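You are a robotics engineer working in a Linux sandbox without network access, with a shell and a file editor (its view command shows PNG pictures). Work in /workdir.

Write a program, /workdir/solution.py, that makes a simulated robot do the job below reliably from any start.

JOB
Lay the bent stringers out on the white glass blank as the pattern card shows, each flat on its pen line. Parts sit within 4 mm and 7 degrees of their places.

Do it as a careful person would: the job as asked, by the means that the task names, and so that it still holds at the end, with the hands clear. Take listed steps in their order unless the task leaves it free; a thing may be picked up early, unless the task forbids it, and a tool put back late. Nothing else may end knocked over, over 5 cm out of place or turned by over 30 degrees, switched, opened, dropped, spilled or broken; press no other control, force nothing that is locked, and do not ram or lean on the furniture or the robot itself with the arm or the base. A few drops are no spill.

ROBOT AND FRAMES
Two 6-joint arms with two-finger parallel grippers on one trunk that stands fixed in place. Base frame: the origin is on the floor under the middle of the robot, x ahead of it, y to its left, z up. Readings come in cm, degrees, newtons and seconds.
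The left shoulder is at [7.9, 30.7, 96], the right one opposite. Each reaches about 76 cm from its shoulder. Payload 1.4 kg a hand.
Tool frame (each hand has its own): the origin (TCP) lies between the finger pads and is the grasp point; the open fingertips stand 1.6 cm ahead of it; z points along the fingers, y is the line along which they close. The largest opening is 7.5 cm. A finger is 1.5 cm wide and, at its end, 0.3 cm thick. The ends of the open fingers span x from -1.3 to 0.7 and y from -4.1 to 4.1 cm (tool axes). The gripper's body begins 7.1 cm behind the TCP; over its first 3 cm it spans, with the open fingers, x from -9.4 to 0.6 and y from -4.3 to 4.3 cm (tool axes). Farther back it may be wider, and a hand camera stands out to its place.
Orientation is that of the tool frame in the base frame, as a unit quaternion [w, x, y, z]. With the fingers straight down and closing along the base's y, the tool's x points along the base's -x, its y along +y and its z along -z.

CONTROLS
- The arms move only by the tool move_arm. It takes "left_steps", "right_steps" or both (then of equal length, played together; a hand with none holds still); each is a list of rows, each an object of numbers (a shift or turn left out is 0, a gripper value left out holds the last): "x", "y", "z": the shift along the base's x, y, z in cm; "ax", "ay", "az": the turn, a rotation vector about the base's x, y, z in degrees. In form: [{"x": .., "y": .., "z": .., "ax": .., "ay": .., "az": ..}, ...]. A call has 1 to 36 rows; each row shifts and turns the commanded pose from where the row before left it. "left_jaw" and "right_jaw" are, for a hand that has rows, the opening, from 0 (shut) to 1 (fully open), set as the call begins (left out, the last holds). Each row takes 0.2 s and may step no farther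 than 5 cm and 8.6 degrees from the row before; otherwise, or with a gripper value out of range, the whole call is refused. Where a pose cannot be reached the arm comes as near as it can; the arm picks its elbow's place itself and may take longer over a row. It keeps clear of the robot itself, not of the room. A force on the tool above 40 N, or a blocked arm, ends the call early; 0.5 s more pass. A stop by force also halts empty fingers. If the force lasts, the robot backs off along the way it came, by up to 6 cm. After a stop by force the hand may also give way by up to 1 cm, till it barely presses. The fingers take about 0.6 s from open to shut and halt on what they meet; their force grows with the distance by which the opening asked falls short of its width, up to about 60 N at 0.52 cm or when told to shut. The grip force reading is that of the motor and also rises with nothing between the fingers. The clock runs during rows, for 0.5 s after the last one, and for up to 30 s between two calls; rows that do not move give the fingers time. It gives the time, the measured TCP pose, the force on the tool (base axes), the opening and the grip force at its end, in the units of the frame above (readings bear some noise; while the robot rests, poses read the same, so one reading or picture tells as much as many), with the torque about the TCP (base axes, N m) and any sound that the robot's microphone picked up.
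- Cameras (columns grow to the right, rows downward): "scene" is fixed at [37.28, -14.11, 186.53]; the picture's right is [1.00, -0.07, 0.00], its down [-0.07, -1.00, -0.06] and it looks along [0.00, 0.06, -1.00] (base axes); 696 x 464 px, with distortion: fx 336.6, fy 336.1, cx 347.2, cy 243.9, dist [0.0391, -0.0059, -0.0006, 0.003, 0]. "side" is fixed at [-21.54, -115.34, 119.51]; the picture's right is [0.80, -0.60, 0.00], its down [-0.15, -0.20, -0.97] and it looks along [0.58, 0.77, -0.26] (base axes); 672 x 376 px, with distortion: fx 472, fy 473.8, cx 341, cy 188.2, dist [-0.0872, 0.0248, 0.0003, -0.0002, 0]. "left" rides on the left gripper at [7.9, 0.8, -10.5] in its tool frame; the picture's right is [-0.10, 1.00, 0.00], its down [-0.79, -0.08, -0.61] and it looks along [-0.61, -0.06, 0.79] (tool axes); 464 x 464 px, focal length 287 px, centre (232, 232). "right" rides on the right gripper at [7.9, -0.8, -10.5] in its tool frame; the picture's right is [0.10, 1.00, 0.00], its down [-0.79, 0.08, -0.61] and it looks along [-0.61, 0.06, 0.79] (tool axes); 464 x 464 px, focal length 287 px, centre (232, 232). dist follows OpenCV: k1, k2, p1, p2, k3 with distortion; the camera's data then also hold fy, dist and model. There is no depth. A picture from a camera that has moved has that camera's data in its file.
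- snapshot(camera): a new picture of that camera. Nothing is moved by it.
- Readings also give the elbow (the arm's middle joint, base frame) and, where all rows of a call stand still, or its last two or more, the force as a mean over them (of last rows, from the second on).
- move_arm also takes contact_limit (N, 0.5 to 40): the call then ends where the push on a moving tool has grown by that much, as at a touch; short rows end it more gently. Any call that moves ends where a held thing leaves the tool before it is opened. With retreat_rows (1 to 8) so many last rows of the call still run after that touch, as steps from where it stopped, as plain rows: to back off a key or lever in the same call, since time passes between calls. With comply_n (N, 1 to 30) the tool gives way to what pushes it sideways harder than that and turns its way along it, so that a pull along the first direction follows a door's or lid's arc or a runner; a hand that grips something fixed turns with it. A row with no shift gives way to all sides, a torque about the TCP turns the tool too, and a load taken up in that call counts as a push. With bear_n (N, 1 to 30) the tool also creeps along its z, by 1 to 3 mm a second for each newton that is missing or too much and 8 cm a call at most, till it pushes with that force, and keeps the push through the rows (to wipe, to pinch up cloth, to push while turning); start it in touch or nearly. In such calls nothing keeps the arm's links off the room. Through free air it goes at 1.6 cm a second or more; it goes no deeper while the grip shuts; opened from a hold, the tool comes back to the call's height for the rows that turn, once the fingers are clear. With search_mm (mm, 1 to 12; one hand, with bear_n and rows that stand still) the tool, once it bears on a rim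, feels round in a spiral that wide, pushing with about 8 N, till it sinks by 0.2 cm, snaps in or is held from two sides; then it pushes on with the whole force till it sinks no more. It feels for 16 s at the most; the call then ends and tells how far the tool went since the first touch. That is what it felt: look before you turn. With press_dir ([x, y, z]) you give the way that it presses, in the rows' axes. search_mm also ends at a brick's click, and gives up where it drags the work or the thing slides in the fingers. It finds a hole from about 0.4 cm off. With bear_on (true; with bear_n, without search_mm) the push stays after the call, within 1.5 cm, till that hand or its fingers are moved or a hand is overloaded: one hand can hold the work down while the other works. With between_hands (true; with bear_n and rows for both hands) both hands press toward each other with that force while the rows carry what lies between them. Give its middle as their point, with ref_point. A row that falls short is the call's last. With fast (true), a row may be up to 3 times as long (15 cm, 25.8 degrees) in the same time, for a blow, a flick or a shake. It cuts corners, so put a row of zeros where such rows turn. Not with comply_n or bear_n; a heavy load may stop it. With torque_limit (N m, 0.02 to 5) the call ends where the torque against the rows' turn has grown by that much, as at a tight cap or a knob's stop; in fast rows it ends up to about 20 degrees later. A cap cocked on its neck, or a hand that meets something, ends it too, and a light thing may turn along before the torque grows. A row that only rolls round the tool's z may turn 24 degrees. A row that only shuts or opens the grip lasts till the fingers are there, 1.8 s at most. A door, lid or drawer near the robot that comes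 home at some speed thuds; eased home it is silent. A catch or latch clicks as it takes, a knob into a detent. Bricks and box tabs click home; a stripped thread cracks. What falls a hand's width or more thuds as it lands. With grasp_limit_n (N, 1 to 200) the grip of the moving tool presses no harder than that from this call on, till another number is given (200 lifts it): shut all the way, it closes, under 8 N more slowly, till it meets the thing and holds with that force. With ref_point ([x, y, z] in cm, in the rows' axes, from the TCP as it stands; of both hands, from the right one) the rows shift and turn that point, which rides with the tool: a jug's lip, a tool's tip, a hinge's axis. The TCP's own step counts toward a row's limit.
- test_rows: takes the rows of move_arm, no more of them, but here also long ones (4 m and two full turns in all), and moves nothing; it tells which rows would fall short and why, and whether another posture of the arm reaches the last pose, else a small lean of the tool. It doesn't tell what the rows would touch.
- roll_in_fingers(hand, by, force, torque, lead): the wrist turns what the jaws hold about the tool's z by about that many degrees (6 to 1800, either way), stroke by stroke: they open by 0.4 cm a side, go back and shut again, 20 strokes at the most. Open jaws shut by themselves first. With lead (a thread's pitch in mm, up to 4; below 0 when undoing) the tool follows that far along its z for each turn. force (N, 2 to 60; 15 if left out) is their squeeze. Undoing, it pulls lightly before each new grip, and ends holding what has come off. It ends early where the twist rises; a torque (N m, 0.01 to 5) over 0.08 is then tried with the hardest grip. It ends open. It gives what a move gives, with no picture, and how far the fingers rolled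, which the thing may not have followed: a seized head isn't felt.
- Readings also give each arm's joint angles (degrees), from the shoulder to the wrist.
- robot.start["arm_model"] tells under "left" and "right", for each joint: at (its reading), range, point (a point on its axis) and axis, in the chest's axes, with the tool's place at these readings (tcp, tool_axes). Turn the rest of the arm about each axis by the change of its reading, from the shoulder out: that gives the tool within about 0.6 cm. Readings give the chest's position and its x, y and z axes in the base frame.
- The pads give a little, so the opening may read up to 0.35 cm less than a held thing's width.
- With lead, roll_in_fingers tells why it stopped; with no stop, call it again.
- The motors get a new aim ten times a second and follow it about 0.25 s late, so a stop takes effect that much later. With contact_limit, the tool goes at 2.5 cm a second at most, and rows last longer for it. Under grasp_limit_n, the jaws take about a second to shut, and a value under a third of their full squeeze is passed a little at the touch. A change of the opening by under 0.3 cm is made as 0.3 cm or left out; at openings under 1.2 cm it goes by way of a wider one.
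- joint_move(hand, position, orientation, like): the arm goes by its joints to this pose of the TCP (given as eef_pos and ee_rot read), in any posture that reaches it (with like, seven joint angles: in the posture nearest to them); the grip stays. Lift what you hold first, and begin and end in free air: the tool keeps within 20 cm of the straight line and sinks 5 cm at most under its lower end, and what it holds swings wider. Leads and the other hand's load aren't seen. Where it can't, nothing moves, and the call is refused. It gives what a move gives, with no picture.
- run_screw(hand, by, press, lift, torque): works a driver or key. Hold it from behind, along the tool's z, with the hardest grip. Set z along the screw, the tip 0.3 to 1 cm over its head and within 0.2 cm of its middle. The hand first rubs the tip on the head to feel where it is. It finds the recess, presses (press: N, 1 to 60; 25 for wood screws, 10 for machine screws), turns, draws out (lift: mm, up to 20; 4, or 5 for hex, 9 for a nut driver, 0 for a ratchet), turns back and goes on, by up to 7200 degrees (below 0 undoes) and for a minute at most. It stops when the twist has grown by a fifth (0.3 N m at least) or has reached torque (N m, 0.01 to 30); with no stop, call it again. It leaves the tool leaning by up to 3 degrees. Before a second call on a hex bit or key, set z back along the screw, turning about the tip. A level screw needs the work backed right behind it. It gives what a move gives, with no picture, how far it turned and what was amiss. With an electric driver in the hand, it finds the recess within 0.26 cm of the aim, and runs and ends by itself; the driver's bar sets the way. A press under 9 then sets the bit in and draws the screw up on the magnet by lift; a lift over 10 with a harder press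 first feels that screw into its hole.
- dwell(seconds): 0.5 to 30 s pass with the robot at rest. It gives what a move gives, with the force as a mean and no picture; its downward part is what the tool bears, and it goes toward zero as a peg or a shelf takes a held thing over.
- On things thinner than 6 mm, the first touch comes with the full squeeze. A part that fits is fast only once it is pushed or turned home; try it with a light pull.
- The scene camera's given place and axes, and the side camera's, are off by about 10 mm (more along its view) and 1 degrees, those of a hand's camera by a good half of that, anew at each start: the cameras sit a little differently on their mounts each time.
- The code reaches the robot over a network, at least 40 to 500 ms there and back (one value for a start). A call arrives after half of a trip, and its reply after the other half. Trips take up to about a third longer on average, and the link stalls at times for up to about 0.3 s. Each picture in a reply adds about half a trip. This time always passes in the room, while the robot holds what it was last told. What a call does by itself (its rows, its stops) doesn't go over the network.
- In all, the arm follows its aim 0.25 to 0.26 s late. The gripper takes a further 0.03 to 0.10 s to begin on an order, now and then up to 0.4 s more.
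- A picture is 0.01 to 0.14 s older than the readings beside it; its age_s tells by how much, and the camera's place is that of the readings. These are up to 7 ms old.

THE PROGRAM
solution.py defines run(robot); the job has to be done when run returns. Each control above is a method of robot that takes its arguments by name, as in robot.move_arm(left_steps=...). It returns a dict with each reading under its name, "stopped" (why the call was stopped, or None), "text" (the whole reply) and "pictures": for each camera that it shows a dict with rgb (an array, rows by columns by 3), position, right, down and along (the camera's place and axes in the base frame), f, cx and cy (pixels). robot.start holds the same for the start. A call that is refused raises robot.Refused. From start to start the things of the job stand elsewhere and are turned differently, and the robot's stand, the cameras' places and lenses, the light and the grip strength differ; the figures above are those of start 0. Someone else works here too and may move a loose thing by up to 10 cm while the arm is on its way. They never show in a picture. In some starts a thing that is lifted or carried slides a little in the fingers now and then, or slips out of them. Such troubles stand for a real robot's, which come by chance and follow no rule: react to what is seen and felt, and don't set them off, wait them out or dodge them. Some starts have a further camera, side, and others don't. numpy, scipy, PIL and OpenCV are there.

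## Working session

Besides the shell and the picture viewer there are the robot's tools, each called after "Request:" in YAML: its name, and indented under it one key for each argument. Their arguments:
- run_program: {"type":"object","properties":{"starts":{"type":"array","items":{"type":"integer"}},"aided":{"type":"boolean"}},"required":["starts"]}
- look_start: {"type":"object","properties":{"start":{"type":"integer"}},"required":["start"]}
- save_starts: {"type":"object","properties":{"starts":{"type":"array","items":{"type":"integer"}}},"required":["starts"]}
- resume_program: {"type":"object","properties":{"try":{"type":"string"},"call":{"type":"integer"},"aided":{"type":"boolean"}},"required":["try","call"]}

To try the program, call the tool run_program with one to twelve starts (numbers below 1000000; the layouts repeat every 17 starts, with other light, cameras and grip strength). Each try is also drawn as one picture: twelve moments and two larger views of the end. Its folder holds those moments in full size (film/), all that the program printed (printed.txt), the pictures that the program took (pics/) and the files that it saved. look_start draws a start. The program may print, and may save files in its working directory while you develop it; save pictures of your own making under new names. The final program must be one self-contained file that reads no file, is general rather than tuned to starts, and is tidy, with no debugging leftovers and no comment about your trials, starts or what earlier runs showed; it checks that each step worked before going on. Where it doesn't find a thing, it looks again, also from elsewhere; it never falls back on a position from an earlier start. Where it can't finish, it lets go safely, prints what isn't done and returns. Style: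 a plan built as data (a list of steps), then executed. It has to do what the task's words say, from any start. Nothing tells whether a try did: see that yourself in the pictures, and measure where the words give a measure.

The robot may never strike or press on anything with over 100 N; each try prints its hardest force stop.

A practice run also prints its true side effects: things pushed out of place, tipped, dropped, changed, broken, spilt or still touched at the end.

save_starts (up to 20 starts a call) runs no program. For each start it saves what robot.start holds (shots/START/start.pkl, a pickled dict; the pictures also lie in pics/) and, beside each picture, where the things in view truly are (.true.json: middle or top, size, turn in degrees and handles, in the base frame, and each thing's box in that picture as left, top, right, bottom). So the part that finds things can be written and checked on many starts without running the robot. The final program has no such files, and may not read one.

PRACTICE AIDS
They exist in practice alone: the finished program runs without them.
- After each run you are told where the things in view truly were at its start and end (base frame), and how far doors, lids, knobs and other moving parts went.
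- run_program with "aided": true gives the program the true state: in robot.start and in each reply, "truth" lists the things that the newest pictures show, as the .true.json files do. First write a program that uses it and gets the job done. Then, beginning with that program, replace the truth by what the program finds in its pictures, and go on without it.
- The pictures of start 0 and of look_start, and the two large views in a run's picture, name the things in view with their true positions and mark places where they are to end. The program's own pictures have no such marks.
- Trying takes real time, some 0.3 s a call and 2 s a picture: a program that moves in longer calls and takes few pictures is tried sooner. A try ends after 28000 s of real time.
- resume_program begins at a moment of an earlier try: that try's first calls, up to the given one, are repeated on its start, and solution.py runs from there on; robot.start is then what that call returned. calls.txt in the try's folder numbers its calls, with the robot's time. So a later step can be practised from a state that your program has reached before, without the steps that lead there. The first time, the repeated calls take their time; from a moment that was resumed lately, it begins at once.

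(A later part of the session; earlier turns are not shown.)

View /workdir/dev/end77.png

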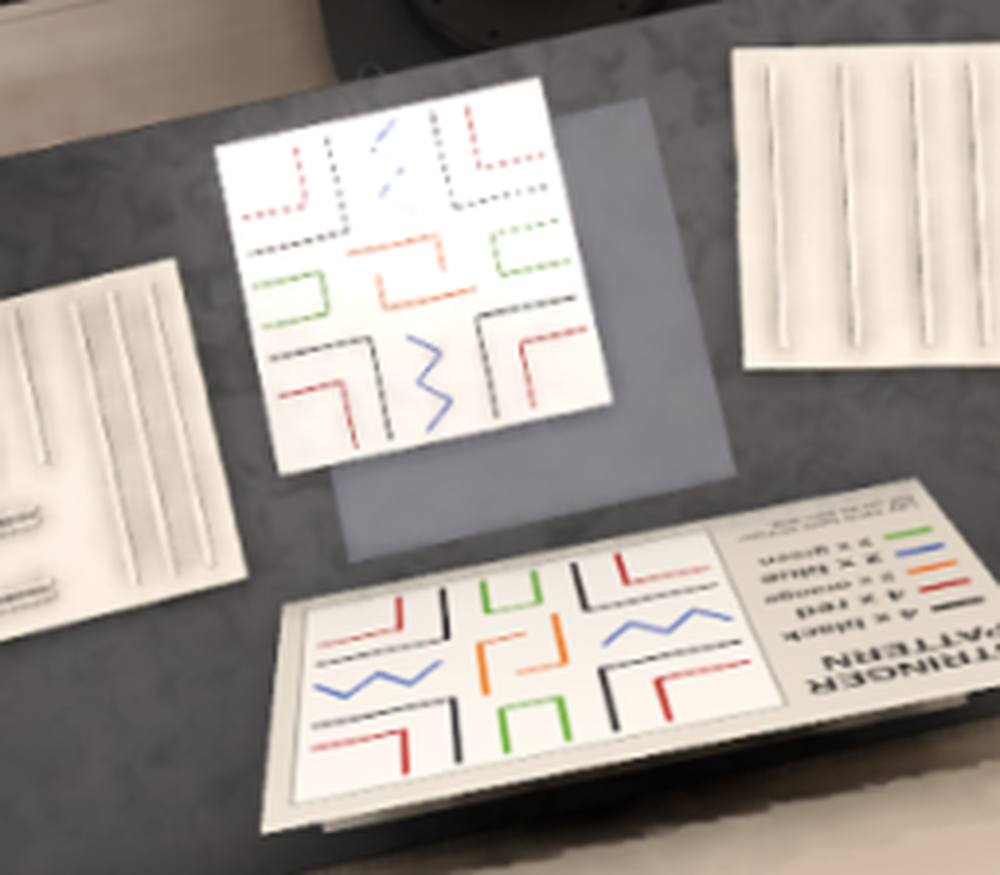

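```bash
cd /workdir; sed -n 1715,2274p solution.py
```

```text
# How far a part may have turned and shifted since it was last seen: loose, just laid, and in the fingers.
LOOSE = (0.03, 0.03, 0.08, 0.35, 0.35, 0.05)
LAID = (0.005, 0.005, 0.08, 0.3, 0.3, 0.02)
HELD = (0.2, 0.08, 0.015, 0.35, 0.04, 0.08)
SQUEEZE, SURE = 18.0, 0.7


class Moved(Trouble):
    """The blank or a slab does not show where it is thought to be."""

    def __init__(self, name):
        super().__init__(f"the {name if name == 'blank' else name + ' slab'} is not where it was")
        self.name = name


class Job:
    """What the robot knows of the work, and the steps that do it."""

    def __init__(self, robot):
        self.robot = robot
        self.world = World({hand: inv(read_pose(robot.start, hand)) @ View(robot.start["pictures"][hand]).T
                            for hand in SIDE})
        self.arms = {hand: Arm(robot, self.world, hand) for hand in SIDE}
        self.parts, self.misses, self.tries, self.parkings = [], [], [0] * len(PATTERN), 0
        self.relief = self.blank = self.home = self.unseen = self.held = None
        self.poses, self.just_sought, self.checked, self.surveys = {}, set(), False, 0

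    # What is known

    def line(self, target):
        """Where the rod's middle belongs for one of the pattern's lines."""
        return apply(self.blank, PATTERN[target][1] + (0, 0, ROD))

    def aside(self):
        far, angle = gap(self.blank, self.home)
        return far > 2.5 or angle > 12

    def laid(self, limit=None):
        """The parts that lie on their lines, by line."""
        limits = [limit or (ROUGH if self.aside() else GOOD if tries < 3 else FAIR) for tries in self.tries]
        return {target: part for target, (kind, _) in enumerate(PATTERN) for part in self.parts
                if part.kind == kind and not part.stale and math.dist(part.T[:3, 3], self.line(target).mean(0)) < 1.2
                and np.all(np.less(misfit(part, self.line(target)), limits[target]))}

    def free_lines(self):
        laid = self.laid()
        return [target for target in range(len(PATTERN)) if target not in laid]

    def loose(self):
        """The parts that are still wanted for a line and have not been given up."""
        laid, wanted = self.laid().values(), [PATTERN[target][0] for target in self.free_lines()]
        return [part for part in self.parts if part not in laid and part.kind in wanted
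                and len(self.misses_at(part)) < (6 if part.merit > SURE else 2)]

    def lacking(self, kind):
        known = sum(part.kind == kind and part.merit > SURE and len(self.misses_at(part)) < 3 for part in self.parts)
        return known < sum(k == kind for k, _ in PATTERN)

    def pinned(self, part):
        P = apply(inv(self.blank), part.points())
        under = abs(P[:, :2]).max(1) < BLANK_HALF - 0.15
        return under.any() and P[under, 2].max() < -0.35

    def off_blank(self, P):
        return min(beyond_blank(B, P).min() for B in (self.blank, self.home))

    def in_the_way(self, part):
        """Whether the part lies on the blank, or where the blank is to go back to."""
        return self.off_blank(part.points()) < 0.3 and not self.pinned(part)

    def others(self, part):
        return [other for other in self.parts if other is not part]

    def misses_at(self, part):
        return [tool for kind, tool in self.misses
                if kind == part.kind and line_distance(tool[:2, 3], part.line()[:, :2]) < 2]

    def carrier(self, part):
        """The name of the blank or slab that a part wholly lies on, or None."""
        for name, T in self.poses.items():
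            P = apply(inv(T), part.line())
            if abs(P[:, :2]).max() < BLANK_HALF and P[:, 2].max() > -0.35:
                return name
        return None

    def follow_things(self):
        """Takes over the blank's and slabs' poses from the world's model; the parts that lie on them go along."""
        now = {name: self.world.pose(name) for name in MOVABLE}
        for part, name in zip(self.parts, map(self.carrier, self.parts)):
            if name:
                part.T = now[name] @ inv(self.poses[name]) @ part.T
        self.poses, self.blank = now, now["blank"]

    # Looking

    def use(self, hand):
        """The arm, once the other one is out of its way."""
        for arm in self.arms.values():
            if arm.hand != hand and gap(arm.tool(), arm.rest)[0] > 4:
                arm.travel(arm.rest, JAW)
        return self.arms[hand]

    def tour(self, hand, middle, stations, distance):
        """Pictures from stations round a place."""
        arm, views = self.use(hand), []
        for ahead, out, azimuth in stations:
            target = np.r_[middle[:2] + (ahead, SIDE[hand] * out), TABLE + 1]
            T = arm.look_pose(target, distance, SIDE[hand] * math.radians(azimuth))
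            if T is not None:
                with contextlib.suppress(FellShort):
                    arm.travel(T, JAW)
                    views.append(arm.picture())
        return views

    def both_tour(self, middle, stations, distance):
        away_first = sorted(SIDE, key=lambda hand: -gap(self.arms[hand].tool(), self.arms[hand].rest)[0])
        return [view for hand in away_first for view in self.tour(hand, middle, stations, distance)]

    def locate(self, view):
        """Works out where a view was taken from, and follows small shifts of things; gives how their edges fit."""
        rods, P = [part.line() for part in self.parts], apply(self.blank, PEN[0])
        bare = np.all([line_distance(P, line) > 0.45 for line in rods] + [np.ones(len(P))], 0)
        self.world.things["blank"].pen = [a[bare] for a in PEN]
        fix = self.world.locate(view, TRIALS, rods)
        if not any(astray(*fix.fit[name], 60, 0.5) for name in MOVABLE):
            self.world.learn(fix)
            self.follow_things()
        return fix.fit

    def look(self, arm, at_blank=False):
        """A located picture from where the arm stands; the arm is aimed by it from then on."""
        view = arm.picture()
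        fit, due = self.locate(view)["blank"]
        if at_blank and astray(fit, due):
            raise Moved("blank")
        arm.error = view.T @ inv(self.world.mount(arm.hand)) @ inv(self.world.tool(arm.hand, view.joints))
        self.relief = Relief(self.world)
        mark_rods(view, self.relief)
        return view

    def take_in(self, views, middle, reach):
        """Brings what is known of the parts within a rectangle into line with the located views."""
        self.relief, laid = Relief(self.world), self.laid().values()
        for view in views:
            mark_rods(view, self.relief)

        def inside(part):
            return np.all(abs(part.T[:2, 3] - middle[:2]) < reach)

        def borne_out(part):
            legs, against = (part.fit(views, spread=LAID) if part in laid else part.fit(views)).support(views)
            return against < 0.2 * legs.sum() + 0.3 and (part not in laid or legs.sum() > 2)

        kept = [part for part in self.parts if not inside(part) or not part.stale and borne_out(part)]
        found = find_parts(views, self.relief, middle[:2] - reach - 5, middle[:2] + reach + 5,
                           [part for part in kept if not part.stale])
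        self.parts = found + [old for old in kept if not old.stale or not any(
            new.kind == old.kind and gap(new.T, old.T)[0] < 2.5 for new in found)]
        for part in self.parts:
            part.fresh = inside(part) and np.max(reach) < 7
        for part in found:
            part.stale = part.merit < SURE and not part.fresh

    def study(self, views, middle, reach):
        """Makes sure that the blank and the slabs lie where they did, and takes in what the views show."""
        fits = [self.locate(view) for view in views]
        for name in MOVABLE:
            if fits and name not in self.just_sought and astray(*np.sum([fit[name] for fit in fits], 0), 100):
                raise Moved(name)
        self.take_in(views, middle, np.array(reach))

    def seek(self, part):
        """Looks closely where a part was, and farther round if it has gone."""
        middle, hand = part.T[:3, 3], "left" if part.T[1, 3] > 0 else "right"
        self.study(self.tour(hand, middle, CLOSE_LOOK, 20), middle, 5)
        if part.merit < SURE:
            self.misses.append((part.kind, pose(None, part.line()[1])))
        elif self.lacking(part.kind) and not any(p.kind == part.kind and p.fresh for p in self.loose()):
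            self.study(self.tour(hand, middle, WIDE_LOOK, 25), middle, 13)

    def find(self, name, guess, reach):
        """Finds the blank or a slab anew, within some cm of a guess, and looks over what lies on and round it."""
        middle = guess[:3, 3]
        views = self.tour(name, middle, WIDE_LOOK, 27) if name in SIDE else self.both_tour(middle, BLANK_LOOK, 27)
        for view in views:
            self.world.hide_robot(view, 3)
        T, score = refine_search(self.world, name, views, guess, (reach, reach), np.linspace(-3, 3, 15) * reach)
        if score > 0.45:
            self.world.move(name, T)
            self.follow_things()
        elif name == "blank":
            raise Moved(name)
        for view in views + views:
            self.locate(view)
        self.just_sought.add(name)
        self.study(views, self.poses[name][:3, 3], 14)

    # Planning the moves

    def moves_to_lines(self, grasps, free, others):
        """For each free line the best move that lays the part on it, clear of the other parts, or None."""
        moves = []
        for target in free:
            goals = [goal for goal in ways_to_lie(grasps.part, self.line(target))
                     if all(goal.distance(other) > 0.7 or self.pinned(other) for other in others)]
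            for goal in goals:
                goal.target = target
            moves.append(grasps.best(goals, others))
        return moves

    def parking_move(self, grasps, free):
        """The best move that sets a part down out of the way, where it can be taken again for a free line."""
        part, others, moves = grasps.part, self.others(grasps.part), []
        clearing, aside, laid = self.in_the_way(part), self.aside(), list(self.laid().values())

        def allowed(P):
            return ((not clearing and not aside or self.off_blank(P) > 2)
                    and all(line_distance(P[:, :2], other.line()[:, :2]).min() > 1.6 for other in others))

        for goal in parking_places(part, self.relief, allowed):
            move = grasps.best([goal], others)
            onward = move and cheapest(self.moves_to_lines(Grasps(goal, others, self.relief, []), free, laid))
            if onward or move and clearing:
                moves.append(move._replace(cost=move.cost + (onward.cost if onward else 10) + 3))
                if len(moves) == 15:
                    break
        return cheapest(moves)

    def lateness(self, part):
        """What speaks for leaving a part till later: others lie on it, it is in nobody's way, or it is doubtful."""
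        heights = [other.height_over(part) for other in self.others(part) if not self.pinned(other)]
        return (sum(np.interp(h, (-0.1, 0.15), (0, 12)) for h in heights if h is not None)
                + 6 * (not self.in_the_way(part)) + self.doubt(part))

    def doubt(self, part):
        return 40 * max(0, SURE - part.merit) + 2 * len(self.misses_at(part))

    def next_move(self):
        """The move to make next, or None if no known part can be brought nearer to its place."""
        self.relief, laid, options = Relief(self.world), self.laid(), []
        for kind in SHAPES:
            free = [t for t, (k, _) in enumerate(PATTERN) if k == kind and t not in laid and self.tries[t] < 8]
            loose = [part for part in self.loose() if part.kind == kind and not self.pinned(part)]
            if free and loose:
                grasps = [Grasps(part, self.others(part), self.relief, self.misses_at(part)) for part in loose]
                table = [self.moves_to_lines(g, free, self.others(g.part)) for g in grasps]
                costs = np.array([[(move.cost if move else 12) + self.doubt(part)
                                   - 4 * (misfit(part, self.line(t))[0] < 1.5)
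                                   for t, move in zip(free, moves)] for part, moves in zip(loose, table)])
                options += [(self.lateness(loose[i]) + min(costs[i, j], 5.5), grasps[i], table[i][j], table[i], free)
                            for i, j in zip(*linear_sum_assignment(costs))]
        for _, grasps, move, moves, free in sorted(options, key=lambda option: option[0]):
            if move is None or move.cost > 5:
                move, unhindered = cheapest(moves), cheapest(self.moves_to_lines(grasps, free, list(laid.values())))
                awkward = not unhindered or unhindered.cost > 5
                if self.parkings < 14 and (awkward or not move and self.in_the_way(grasps.part)):
                    move = cheapest([move, self.parking_move(grasps, free)])
            if move:
                return move
        return None

    # Moving one part

    def open_up(self, arm, T):
        """The opening that gives the camera the best view and still has room."""
        return JAW if arm.room([T])[0] > 1 else 3.5

    def check_hold(self, arm, part):
        if not 0.1 < arm.opening < 0.34:
            raise Trouble(f"the fingers do not hold the {part.kind} stringer; they are {arm.opening:.2f} cm apart")

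    def pick(self, arm, move):
        """Pinches the part and lifts it; gives its pose in the tool and the frame of the pinch."""
        part, planned = move.part, move.part.T
        above = arm.cleared(raised(move.tool, HOVER))
        arm.travel(above, self.open_up(arm, above))
        view = self.look(arm)
        share = part.track(view, LOOSE, pose(None, part.T[:3, 3]))
        if share < 0.75 and not part.fresh:
            part.T, part.stale = planned, True
            raise Trouble(f"the {part.kind} stringer is not where it was")
        if share < 0.5:
            part.T = planned
        tool, pinch = (part.T @ inv(planned) @ T for T in (move.tool, move.grip))
        self.misses.append((part.kind, tool))
        for other in self.others(part):
            height = other.height_over(part)
            other.stale |= height is not None and height > -0.1 and not self.pinned(other)
            other.fresh = False
        part.stale, self.checked, self.just_sought = True, False, set()
        arm.jaws(move.opening)
        arm.slide(raised(tool, 1.4))
        arm.settle(raised(tool, 1.2), 0.2, 2)
        if move.pressed:
            arm.touch_down(tool)
        else:
            arm.nudge(tool, 0.6)
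            arm.settle(tool, 0.15, 3)
        arm.jaws(0, SQUEEZE)
        self.check_hold(arm, part)
        along = (inv(pinch) @ arm.tool() @ inv(tool) @ pinch)[0, 3]
        grip, pinch = inv(tool) @ pinch @ pose(None, (-along, 0, 0)) @ inv(pinch) @ part.T, inv(tool) @ pinch
        arm.load, self.held = apply(grip, part.shape), (arm, part, grip)
        arm.slide(raised(tool, 1.5), 0.5, still=0)
        arm.slide(arm.cleared(raised(tool, HOVER), 0), still=0)
        self.check_hold(arm, part)
        self.misses.pop()
        return grip, pinch

    def lay_pose(self, arm, goal, grip, planned):
        """The tool's pose that holds the part just over its goal, as level as the arm can."""
        for share in (1, 0.6, 0.3, 0):
            R = between(planned, goal.T @ inv(grip), share)[:3, :3]
            lack = goal.T[:3, :3] @ (R @ grip[:3, :3]).T
            R = rz(math.atan2(lack[1, 0] - lack[0, 1], lack[0, 0] + lack[1, 1])) @ R
            T = pose(R, goal.T[:3, 3] - R @ grip[:3, 3])
            lowest = np.vstack([apply(T, fingertips(LET_GO)), apply(T @ grip, goal.shape) - (0, 0, ROD)])
            T = raised(T, DROP - ROD - (apply(inv(goal.T), lowest)[:, 2] * np.sign(goal.T[2, 2])).min())
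            if ik(arm.hand, arm.aim(T))[1] > 0.22 and R[2, 2] < -0.6 and arm.room([T], LET_GO)[0] > 0:
                break
        return T

    def place(self, arm, move, grip, pinch):
        """Carries the held part over its goal, aims by what the camera shows, lets it go and sees how it lies."""
        part, goal, before = move.part, move.goal, self.blank
        planned, on_blank = goal.T @ inv(grip), inv(before) @ goal.T
        T = self.lay_pose(arm, goal, grip, planned)
        arm.travel(arm.cleared(raised(T, HOVER), 0), onward=raised(T, 2.0))
        for attempt in range(5):
            self.check_hold(arm, part)
            part.T = arm.tool() @ grip
            view = self.look(arm, goal.target is not None)
            part.T = arm.tool() @ grip
            share = part.track(view, np.multiply(HELD, 0.4 if attempt else 1), arm.tool() @ pinch)
            if share < 0.6:
                part.T = arm.tool() @ grip
                share = part.track(view, np.multiply(HELD, 2.5), arm.tool() @ pinch)
            if share > 0.5:
                grip = inv(arm.tool()) @ part.T
            if goal.target is not None:
                goal.T = self.blank @ on_blank
            T = self.lay_pose(arm, goal, grip, planned)
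            off = (arm.tool() @ grip - T @ grip)[:3, 3]
            allowed = 0.4 if goal.target is None else 0.12 + 0.02 * attempt
            if np.linalg.norm(off[:2]) < allowed and off[2] < 0.2 and gap(arm.tool(), T)[1] < 2.5 or attempt == 4:
                break
            if off[2] > 0.8:
                arm.nudge(raised(T, 0.4))
            arm.settle(T, 0.08, 3)
        arm.jaws(LET_GO, SQUEEZE)
        arm.load, self.held, part.T = arm.load[:0], None, goal.T
        above = arm.cleared(raised(T, HOVER))
        arm.nudge(raised(arm.tool(), 1.2), 0.5, still=0)
        arm.slide(above, still=0)
        arm.jaws(self.open_up(arm, above))
        view = self.look(arm)
        share = part.track(view, LOOSE if goal.target is None else LAID, pose(None, part.T[:3, 3]))
        part.stale, part.fresh, part.merit = share < 0.7, False, 1.0

    def transfer(self, move):
        arm = self.use(move.hand)
        grip, pinch = self.pick(arm, move)
        if move.goal.target is None:
            self.parkings += 1
        else:
            self.tries[move.goal.target] += 1
        self.place(arm, move, grip, pinch)

    def let_go(self):
        """Sets down what the fingers hold, opens them and lifts them clear."""
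        if self.held:
            (arm, part, grip), self.held = self.held, None
            part.T, low = arm.tool() @ grip, np.vstack([underside(LET_GO, 0.3), arm.load])
            if arm.opening > 0.1:
                arm.slide(raised(arm.tool(), 0.3 - headroom(arm.tool()[None], low, self.relief)[0]))
            part.T = raised(part.T, self.relief.height(part.points()).max() + ROD - part.T[2, 3])
        for arm in self.arms.values():
            arm.load = arm.load[:0]
            if arm.opening < LET_GO - 0.2:
                arm.jaws(LET_GO, SQUEEZE)
            if gap(arm.cleared(arm.tool()), arm.tool())[0] > 0.6:
                arm.slide(arm.cleared(arm.tool()), 1.0)

    def attempt(self, action, *details):
        """Does something; after a trouble it lets go, finds the blank again if need be, and tells so."""
        try:
            return action(*details)
        except Exception as trouble:
            print("Trouble:", trouble)
            try:
                self.let_go()
                if isinstance(trouble, Moved):
                    aside = self.aside()
                    self.find(trouble.name, self.poses[trouble.name], 12)
                    self.home = self.home if aside else self.blank
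            except Exception as further:
                print("Trouble:", further)
            return False

    def advance(self):
        """Makes the next move, or takes the look that it needs; tells whether nothing is left to do."""
        move = self.next_move()
        for part in self.loose():
            if part.stale and (not move or part is move.part or self.in_the_way(part)):
                self.seek(part)
                return False
        if move:
            self.transfer(move)
        return not move

    # Moving the blank

    def aside_pose(self):
        """The place for the blank that bares the most of what it has hidden so far, or None."""
        (x, y, _), turn, options = self.home[:3, 3], heading(self.blank), []
        loose = np.vstack([part.points() for part in self.loose() if part.merit > SURE] + [np.zeros(3)])
        for dx, dy in itertools.product(np.arange(-12, 5, 1.5), np.arange(-33, 34, 1.5)):
            B = planar(x + dx, y + dy, turn, TABLE + 1.5)
            corners, bared = apply(B, blank_grid(5)), (beyond_blank(B, self.unseen) > 1.5).sum()
            on_card = apply(inv(self.relief.card), corners)
            if (bared > 5 and corners[:, 0].min() > BEAM[1, 0] + 0.5 and beyond_blank(B, loose).min() > 0.5
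                    and not ((on_card[:, 0] > -1.5) & (abs(on_card[:, 1]) < CARD_HALF + 2)).any()):
                pitches = [hold_pitch(hand, (self.blank, B), self.relief.card) for hand in SIDE]
                if None not in pitches:
                    options.append((bared - 150 * sum(map(abs, pitches)) - 2 * abs(dx) - 0.1 * abs(dy), x + dx, y + dy))
        resting = (resting_blank(x, y, turn, self.relief) for _, x, y in sorted(options, reverse=True)[:80])
        return next((B for B, firm in resting if firm), None)

    def carry_blank(self, goal):
        """Squeezes the blank between both hands, lifts it and sets it down at the goal."""
        pitches = {arm: hold_pitch(hand, (self.blank, goal), self.relief.card) or 0.0
                   for hand, arm in self.arms.items()}
        self.stand_aside()
        for arm, pitch in pitches.items():
            arm.travel(raised(blank_hold(self.blank, arm.hand, pitch, 1.0), 4), JAW)
        for arm in pitches:
            self.look(arm, at_blank=True)
        start, self.checked = self.blank, False
        shares = np.linspace(0, 1, int(gap(start, goal)[0] / 3) + 2)
        way = [low_pose(between(start, goal, share), self.relief) for share in (0, *shares, 1)]
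        clasp, at, doubt = Clasp(pitches, self.relief), start, 7
        try:
            clasp.squeeze(start)
            for B in way:
                clasp.carry(B)
                at = B
            clasp.release(goal)
            doubt = 3
        except Trouble as trouble:
            print("Trouble:", trouble)
            goal = resting_blank(*at[:2, 3], heading(at), self.relief)[0]
        slide({arm: raised(arm.reading, 4) for arm in pitches}, 1.0)
        self.find("blank", goal, doubt)

    # The steps of the plan; each tells whether it worked

    def stand_aside(self):
        self.let_go()
        for arm in self.arms.values():
            arm.travel(arm.rest, JAW)
        return True

    def find_bench(self):
        """Finds the blank and the two slabs roughly, in the fixed camera's picture or else in the hands'."""
        layout = find_layout([View(self.robot.snapshot(camera="scene")["pictures"]["scene"])])
        if layout is None:
            views = self.both_tour(IN_FRONT, OVERVIEW, 32)
            for view in views:
                self.world.hide_robot(view, 22)
            layout = find_layout(views)
        for name, (x, y, turn) in zip(("left", "blank", "right"), layout or ()):
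            T = planar(x, y, turn - np.pi / 2, TABLE + (0.85 if name == "blank" else SLAB_THICK))
            self.world.put(name, blank_at(T, pen=False) if name == "blank" else slab_at(T))
        return layout is not None

    def survey(self):
        """Looks over the whole table, and works out where everything is."""
        views = self.both_tour(self.world.middle(), SURVEY, 26)
        build_world(self.world, views)
        self.follow_things()
        self.home, self.unseen = self.blank, apply(self.blank, blank_grid(1.0))
        self.take_in(views, self.world.middle() + (2.5, 0), np.array([19.5, 49]))
        return bool(self.parts)

    def lay_out(self):
        """Lays all the parts that are known and free on their lines."""
        return any(self.attempt(self.advance) for _ in range(60))

    def look_closely(self):
        """Looks closely at the parts for which there was no move, and lays out what can then be taken."""
        for part in self.loose():
            if not self.pinned(part):
                self.seek(part)
        return self.lay_out()

    def look_again(self):
        """If lines are free, and not for want of pinned parts, looks over the table anew and lays out what shows."""
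        if not self.free_lines() or len(self.unseen) and any(map(self.pinned, self.parts)):
            return True
        self.surveys += 1
        stations = [(ahead + 2 * (-1) ** self.surveys, out + 2, -azimuth) for ahead, out, azimuth in SURVEY]
        self.study(self.both_tour(self.world.middle(), stations, 24), self.world.middle() + (2.5, 0), (19.5, 49))
        return self.lay_out()

    def uncover(self):
        """While lines are bare, sets the blank aside and lays out what lay under it."""
        for _ in range(3):
            hidden = any(map(self.pinned, self.parts)) or any(map(self.lacking, SHAPES))
            goal = self.aside_pose() if hidden and len(self.laid(ROUGH)) < len(PATTERN) else None
            if goal is None:
                break
            self.carry_blank(goal)
            self.study(self.both_tour(self.home[:3, 3], WIDE_LOOK[:4], 24), self.home[:3, 3], 14)
            self.lay_out()
            self.unseen = self.unseen[beyond_blank(self.blank, self.unseen) < 1.5]
        return not self.aside() or len(self.laid(ROUGH)) == len(PATTERN) or self.look_again()

    def put_back(self):
        """Returns the blank to where it lay."""
        if self.aside():
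            self.carry_blank(planar(*self.home[:2, 3], heading(self.home), TABLE + MAT_THICK + BLANK_THICK))
            self.unseen = apply(self.home, blank_grid(1.0))
        return not self.aside()

    def check(self):
        """Looks at the laid parts from all sides, and sets right those that are off."""
        if not self.checked:
            self.study(self.both_tour(self.blank[:3, 3], BLANK_LOOK, 22), self.blank[:3, 3], 13)
            self.checked = True
        return self.lay_out()

    def done(self):
        return self.checked and not self.aside() and not self.free_lines()


PREPARE = [("move the hands aside", Job.stand_aside),
           ("find the blank and the slabs", Job.find_bench),
           ("survey the table", Job.survey)]
WORK = [("lay the stringers out", Job.lay_out),
        ("look closely at stringers that are left", Job.look_closely),
        ("look again for missing stringers", Job.look_again),
        ("fetch stringers from under the blank", Job.uncover),
        ("put the blank back", Job.put_back),
        ("check the pattern", Job.check)]
PLAN = PREPARE + 5 * WORK


def run(robot):
    job = Job(robot)
    for name, step in PLAN:
        if job.done():
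            break
        if not any(job.attempt(step, job) for _ in range(3)):
            print("Not done:", name)
            if (name, step) in PREPARE:
                break
    job.attempt(job.stand_aside)
    if job.blank is not None:
        for target in job.free_lines():
            print(f"Not done: one of the {PATTERN[target][0]} lines has no stringer on it")
```

```bash
cd /workdir; ls dev; grep -n "^def \|^class \|^    def " solution.py | sed -n 1,220p
```

```text
004_start10.pkl
004_start6.pkl
__pycache__
b1.py
b2.py
b3.py
b4.py
b5.py
b6.py
b7.py
b8.py
b9.py
bak
bench.py
build.sh
chk.py
cmp.py
common.py
dbg.py
devlib.py
e1.py
e2.py
e3.py
e4.py
e5.py
e6.py
e7.py
end77.png
final.sh
inject.py
kin0.py
lg.sh
lib.py
mk.py
old_p4.txt
p0_kin.py
p1_model.py
p2_view.py
p3_world.py
p4_parts.py
p5_arm.py
p6_grasp.py
p7_job.py
probe1.py
probe2.py
probe3.py
probe4.py
r.py
replay.py
rp.py
s.py
s2.py
s3.py
s4.py
s5.py
s6.py
sub.py
t1.py
t10.py
t11.py
t12.py
t13.py
t14.py
t15.py
t16.py
t17.py
t18.py
t19.py
t2.py
t20.py
t21.py
t22.py
t23.py
t24.py
t25.py
t26.py
t27.py
t28.py
t29.py
t3.py
t30.py
t31.py
t32.py
t4.py
t40.py
t41.py
t42.py
t43.py
t44.py
t45.py
t5.py
t50.py
t6.py
t60.py
t61.py
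t62.py
t7.py
t8.py
t9.py
tr.sh
truths.txt
v.py
x_beam.py
x_lift.py
x_tip.py
23:def rot(v):
27:def rotvec(R):
31:def rx(a):
36:def ry(a):
41:def rz(a):
46:def pose(R=None, p=(0, 0, 0)):
54:def inv(T):
58:def apply(T, P):
64:def shifted(T, d):
70:def raised(T, height):
74:def twist(x):
79:def poses_of(R, p):
85:def between(a, b, t):
90:def gap(a, b):
95:def adjoint(T):
101:def unit(v):
105:def units(V):
109:def wrap(a):
124:def links(hand, a):
139:def fk(hand, a):
143:def ik(hand, T):
163:def gravity_torques(hand, a):
177:def added_load(hand, a):
196:def flat(points, z=0.0):
201:def rectangle(hx, hy, z=0.0, centre=(0, 0)):
206:def pen_lines():
223:def along_lines(lines, step, margin):
242:class View:
245:    def __init__(self, picture):
257:    def project(self, P, T=None):
270:    def rays(self):
275:    def draw(self, mask, line, width):
281:def disc(radius):
285:def blur(image, sigma):
289:def sample(image, uv, outside=np.nan, nearest=False):
299:def find_squares(views, middle=IN_FRONT, reach=72.0, count=8):
329:def find_layout(views):
340:class Across:
343:    def __init__(self, view, P, ways, reach, T=None, spread=2):
352:    def sums(self, image, blind):
358:    def window(self, sums, first, last):
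367:    def band(self, sums, width):
374:    def peaks(self, response, allowed, reach):
386:def pixel_jacobian(view, T, P, normal):
405:def finger_outline(side, opening):
412:def fill_hull(mask, uv):
417:def behind_beam(view):
424:def astray(fit, due, least=30, share=0.55):
429:class Thing:
432:    def __init__(self, T, free, spread, outline, contrast):
437:    def marks(self, eye):
459:class World:
467:    def __init__(self, mounts):
475:    def put(self, name, thing):
486:    def pose(self, name, x=None):
491:    def middle(self):
494:    def card(self):
500:    def mount(self, hand, x=None):
503:    def errors(self, hand, a, x=None):
509:    def tool(self, hand, a, x=None):
514:    def reading_for(self, hand, T):
520:    def camera_model(self, view, x):
534:    def hide_robot(self, view, margin):
545:    def covered(self, name, P, eye, outline=False):
556:    def edges(self, view, name, T, thing_pose, reach_of):
589:    def equations(self, view, x, own, seen, narrowing, scale=0.6):
608:    def relative(self, name, x, T, A):
614:    def settle(self, view, x, own, seen, narrowings):
624:    def follow(self, view):
642:    def locate(self, view, trials, rods=()):
665:    def learn(self, fix):
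668:    def move(self, name, T):
675:    def loosen(self, name, doubt):
680:    def adjust(self, views, scales=(0.6, 0.6, 0.6)):
707:    def measure_tips(self, views):
721:    def search(self, name, views, guesses):
739:def apex_points(opening):
744:def finger_apex(grey):
766:def blank_at(T, spread=1.0, pen=True):
773:def slab_at(T, ribs=(), spread=1.0):
779:def mat_at(T):
783:def card_at(T):
791:def hand_view(picture, hand, opening, mount):
798:def read_pose(reply, hand):
803:def planar(x, y, turn, z):
807:def best_marks(world, name, views, options):
809:    def merit(thing):
820:def heading(T):
824:def refine_search(world, name, views, T, reach, turns=(-5, -2.5, 0, 2.5, 5)):
835:def build_world(world, views):
886:class Relief:
891:    def __init__(self, world):
904:    def cells(self, P):
907:    def fill(self, T, rim):
914:    def height(self, P, heights=None):
918:def plane_to_picture(view, corner, cell, z):
924:def mark_rods(view, relief):
962:def ridges(image, width, sigma=1.5):
975:def vote(evidence):
979:class Sweep:
984:    def __init__(self, views, low, high):
1000:    def cloud(self, channel):
1006:    def guesses(self, kind, count=40):
1043:def line_distance(P, line):
1051:def rigid_fit(P, Q):
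1058:def overhang(P, middle):
1063:class Part:
1066:    def __init__(self, kind, T):
1071:    def line(self):
1074:    def points(self):
1077:    def distance(self, other):
1081:    def height_over(self, other):
1087:    def rests_on(self, relief):
1094:    def balanced(self, relief, others):
1102:    def seen_in(self, view, P):
1107:    def fit(self, views, reaches=(0.35, 0.2, 0.12), spread=(0.1, 0.1, 0.1, 0.3, 0.3, 0.3), frame=None):
1132:    def track(self, view, spread, frame):
1146:    def votes(self, views, taken=None):
1159:    def support(self, views, taken=None):
1167:def find_parts(views, relief, low, high, known=()):
1174:    def merit(part):
1180:    def take(part):
1204:def box_distance(P, low, high):
1208:def room(hand, tools, opening, card, load=np.zeros((0, 3))):
1227:def fingertips(opening):
1231:def row(a, b):
1237:def rows_between(a, b, step, turn):
1242:def joint_path(hand, a, b):
1249:class Trouble(Exception):
1253:class FellShort(Trouble):
1257:def play(paths, opening=None, **options):
1276:def slide(goals, step, still=1, **options):
1283:class Arm:
1288:    def __init__(self, robot, world, hand):
1295:    def read(self, reply):
1301:    def tool(self):
1304:    def aim(self, T):
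1307:    def jaws(self, opening, squeeze=200.0):
1310:    def slide(self, T, step=1.5, **options):
1314:    def nudge(self, T, step=1.0, **options):
1320:    def settle(self, T, tolerance, tries=4):
1328:    def touch_down(self, T):
1337:    def cleared(self, T, opening=JAW):
1341:    def room(self, tools, opening=JAW):
1344:    def route(self, goal, opening, skip):
1364:    def travel(self, T, opening=None, onward=None):
1381:    def look_pose(self, target, distance, azimuth):
1389:    def picture(self):
1408:def finger_profile(z):
1413:def underside(opening, margin):
1424:def headroom(tools, points, relief):
1430:def clearance(tools, opening, P):
1437:def points_near(part, others):
1442:class Grasps:
1445:    def __init__(self, part, others, relief, misses):
1454:    def on_leg(self, leg, opening, obstacles, relief):
1489:    def reach_cost(self, hand, tools):
1499:    def best(self, goals, others):
1515:def cheapest(moves):
1519:def ways_to_lie(part, line):
1529:def misfit(part, line):
1531:    def apart(goal):
1540:def parking_places(part, relief, allowed, count=150):
1564:def squared(B):
1569:def blank_grid(step):
1574:def beyond_blank(B, P):
1579:def resting_blank(x, y, turn, relief):
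1591:def outer_tip(hand):
1596:def outer_finger(hand):
1603:def blank_hold(B, hand, pitch, out=0.0, turn=(0, 0, 0)):
1610:def hold_pitch(hand, places, card):
1620:def low_pose(B, relief):
1632:class Clasp:
1635:    def __init__(self, pitches, relief):
1639:    def set_off(self, B):
1645:    def hold(self, arm, B, out, up, turn=(0, 0, 0)):
1648:    def go(self, B, out, up=0.0, step=0.5):
1653:    def lacks(self, B, up):
1658:    def make_up(self, B, up=0.0, shares=(0.7, 0.7, 0.8)):
1668:    def squeeze(self, B):
1683:    def carry(self, B):
1692:    def release(self, B):
1722:class Moved(Trouble):
1725:    def __init__(self, name):
1730:class Job:
1733:    def __init__(self, robot):
1744:    def line(self, target):
1748:    def aside(self):
1752:    def laid(self, limit=None):
1759:    def free_lines(self):
1763:    def loose(self):
1769:    def lacking(self, kind):
1773:    def pinned(self, part):
1778:    def off_blank(self, P):
1781:    def in_the_way(self, part):
1785:    def others(self, part):
1788:    def misses_at(self, part):
1792:    def carrier(self, part):
1800:    def follow_things(self):
1810:    def use(self, hand):
1817:    def tour(self, hand, middle, stations, distance):
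1829:    def both_tour(self, middle, stations, distance):
1833:    def locate(self, view):
1844:    def look(self, arm, at_blank=False):
1855:    def take_in(self, views, middle, reach):
1878:    def study(self, views, middle, reach):
1886:    def seek(self, part):
1895:    def find(self, name, guess, reach):
1914:    def moves_to_lines(self, grasps, free, others):
1925:    def parking_move(self, grasps, free):
1943:    def lateness(self, part):
1949:    def doubt(self, part):
1952:    def next_move(self):
1978:    def open_up(self, arm, T):
1982:    def check_hold(self, arm, part):
1986:    def pick(self, arm, move):
2024:    def lay_pose(self, arm, goal, grip, planned):
2037:    def place(self, arm, move, grip, pinch):
2074:    def transfer(self, move):
2083:    def let_go(self):
```

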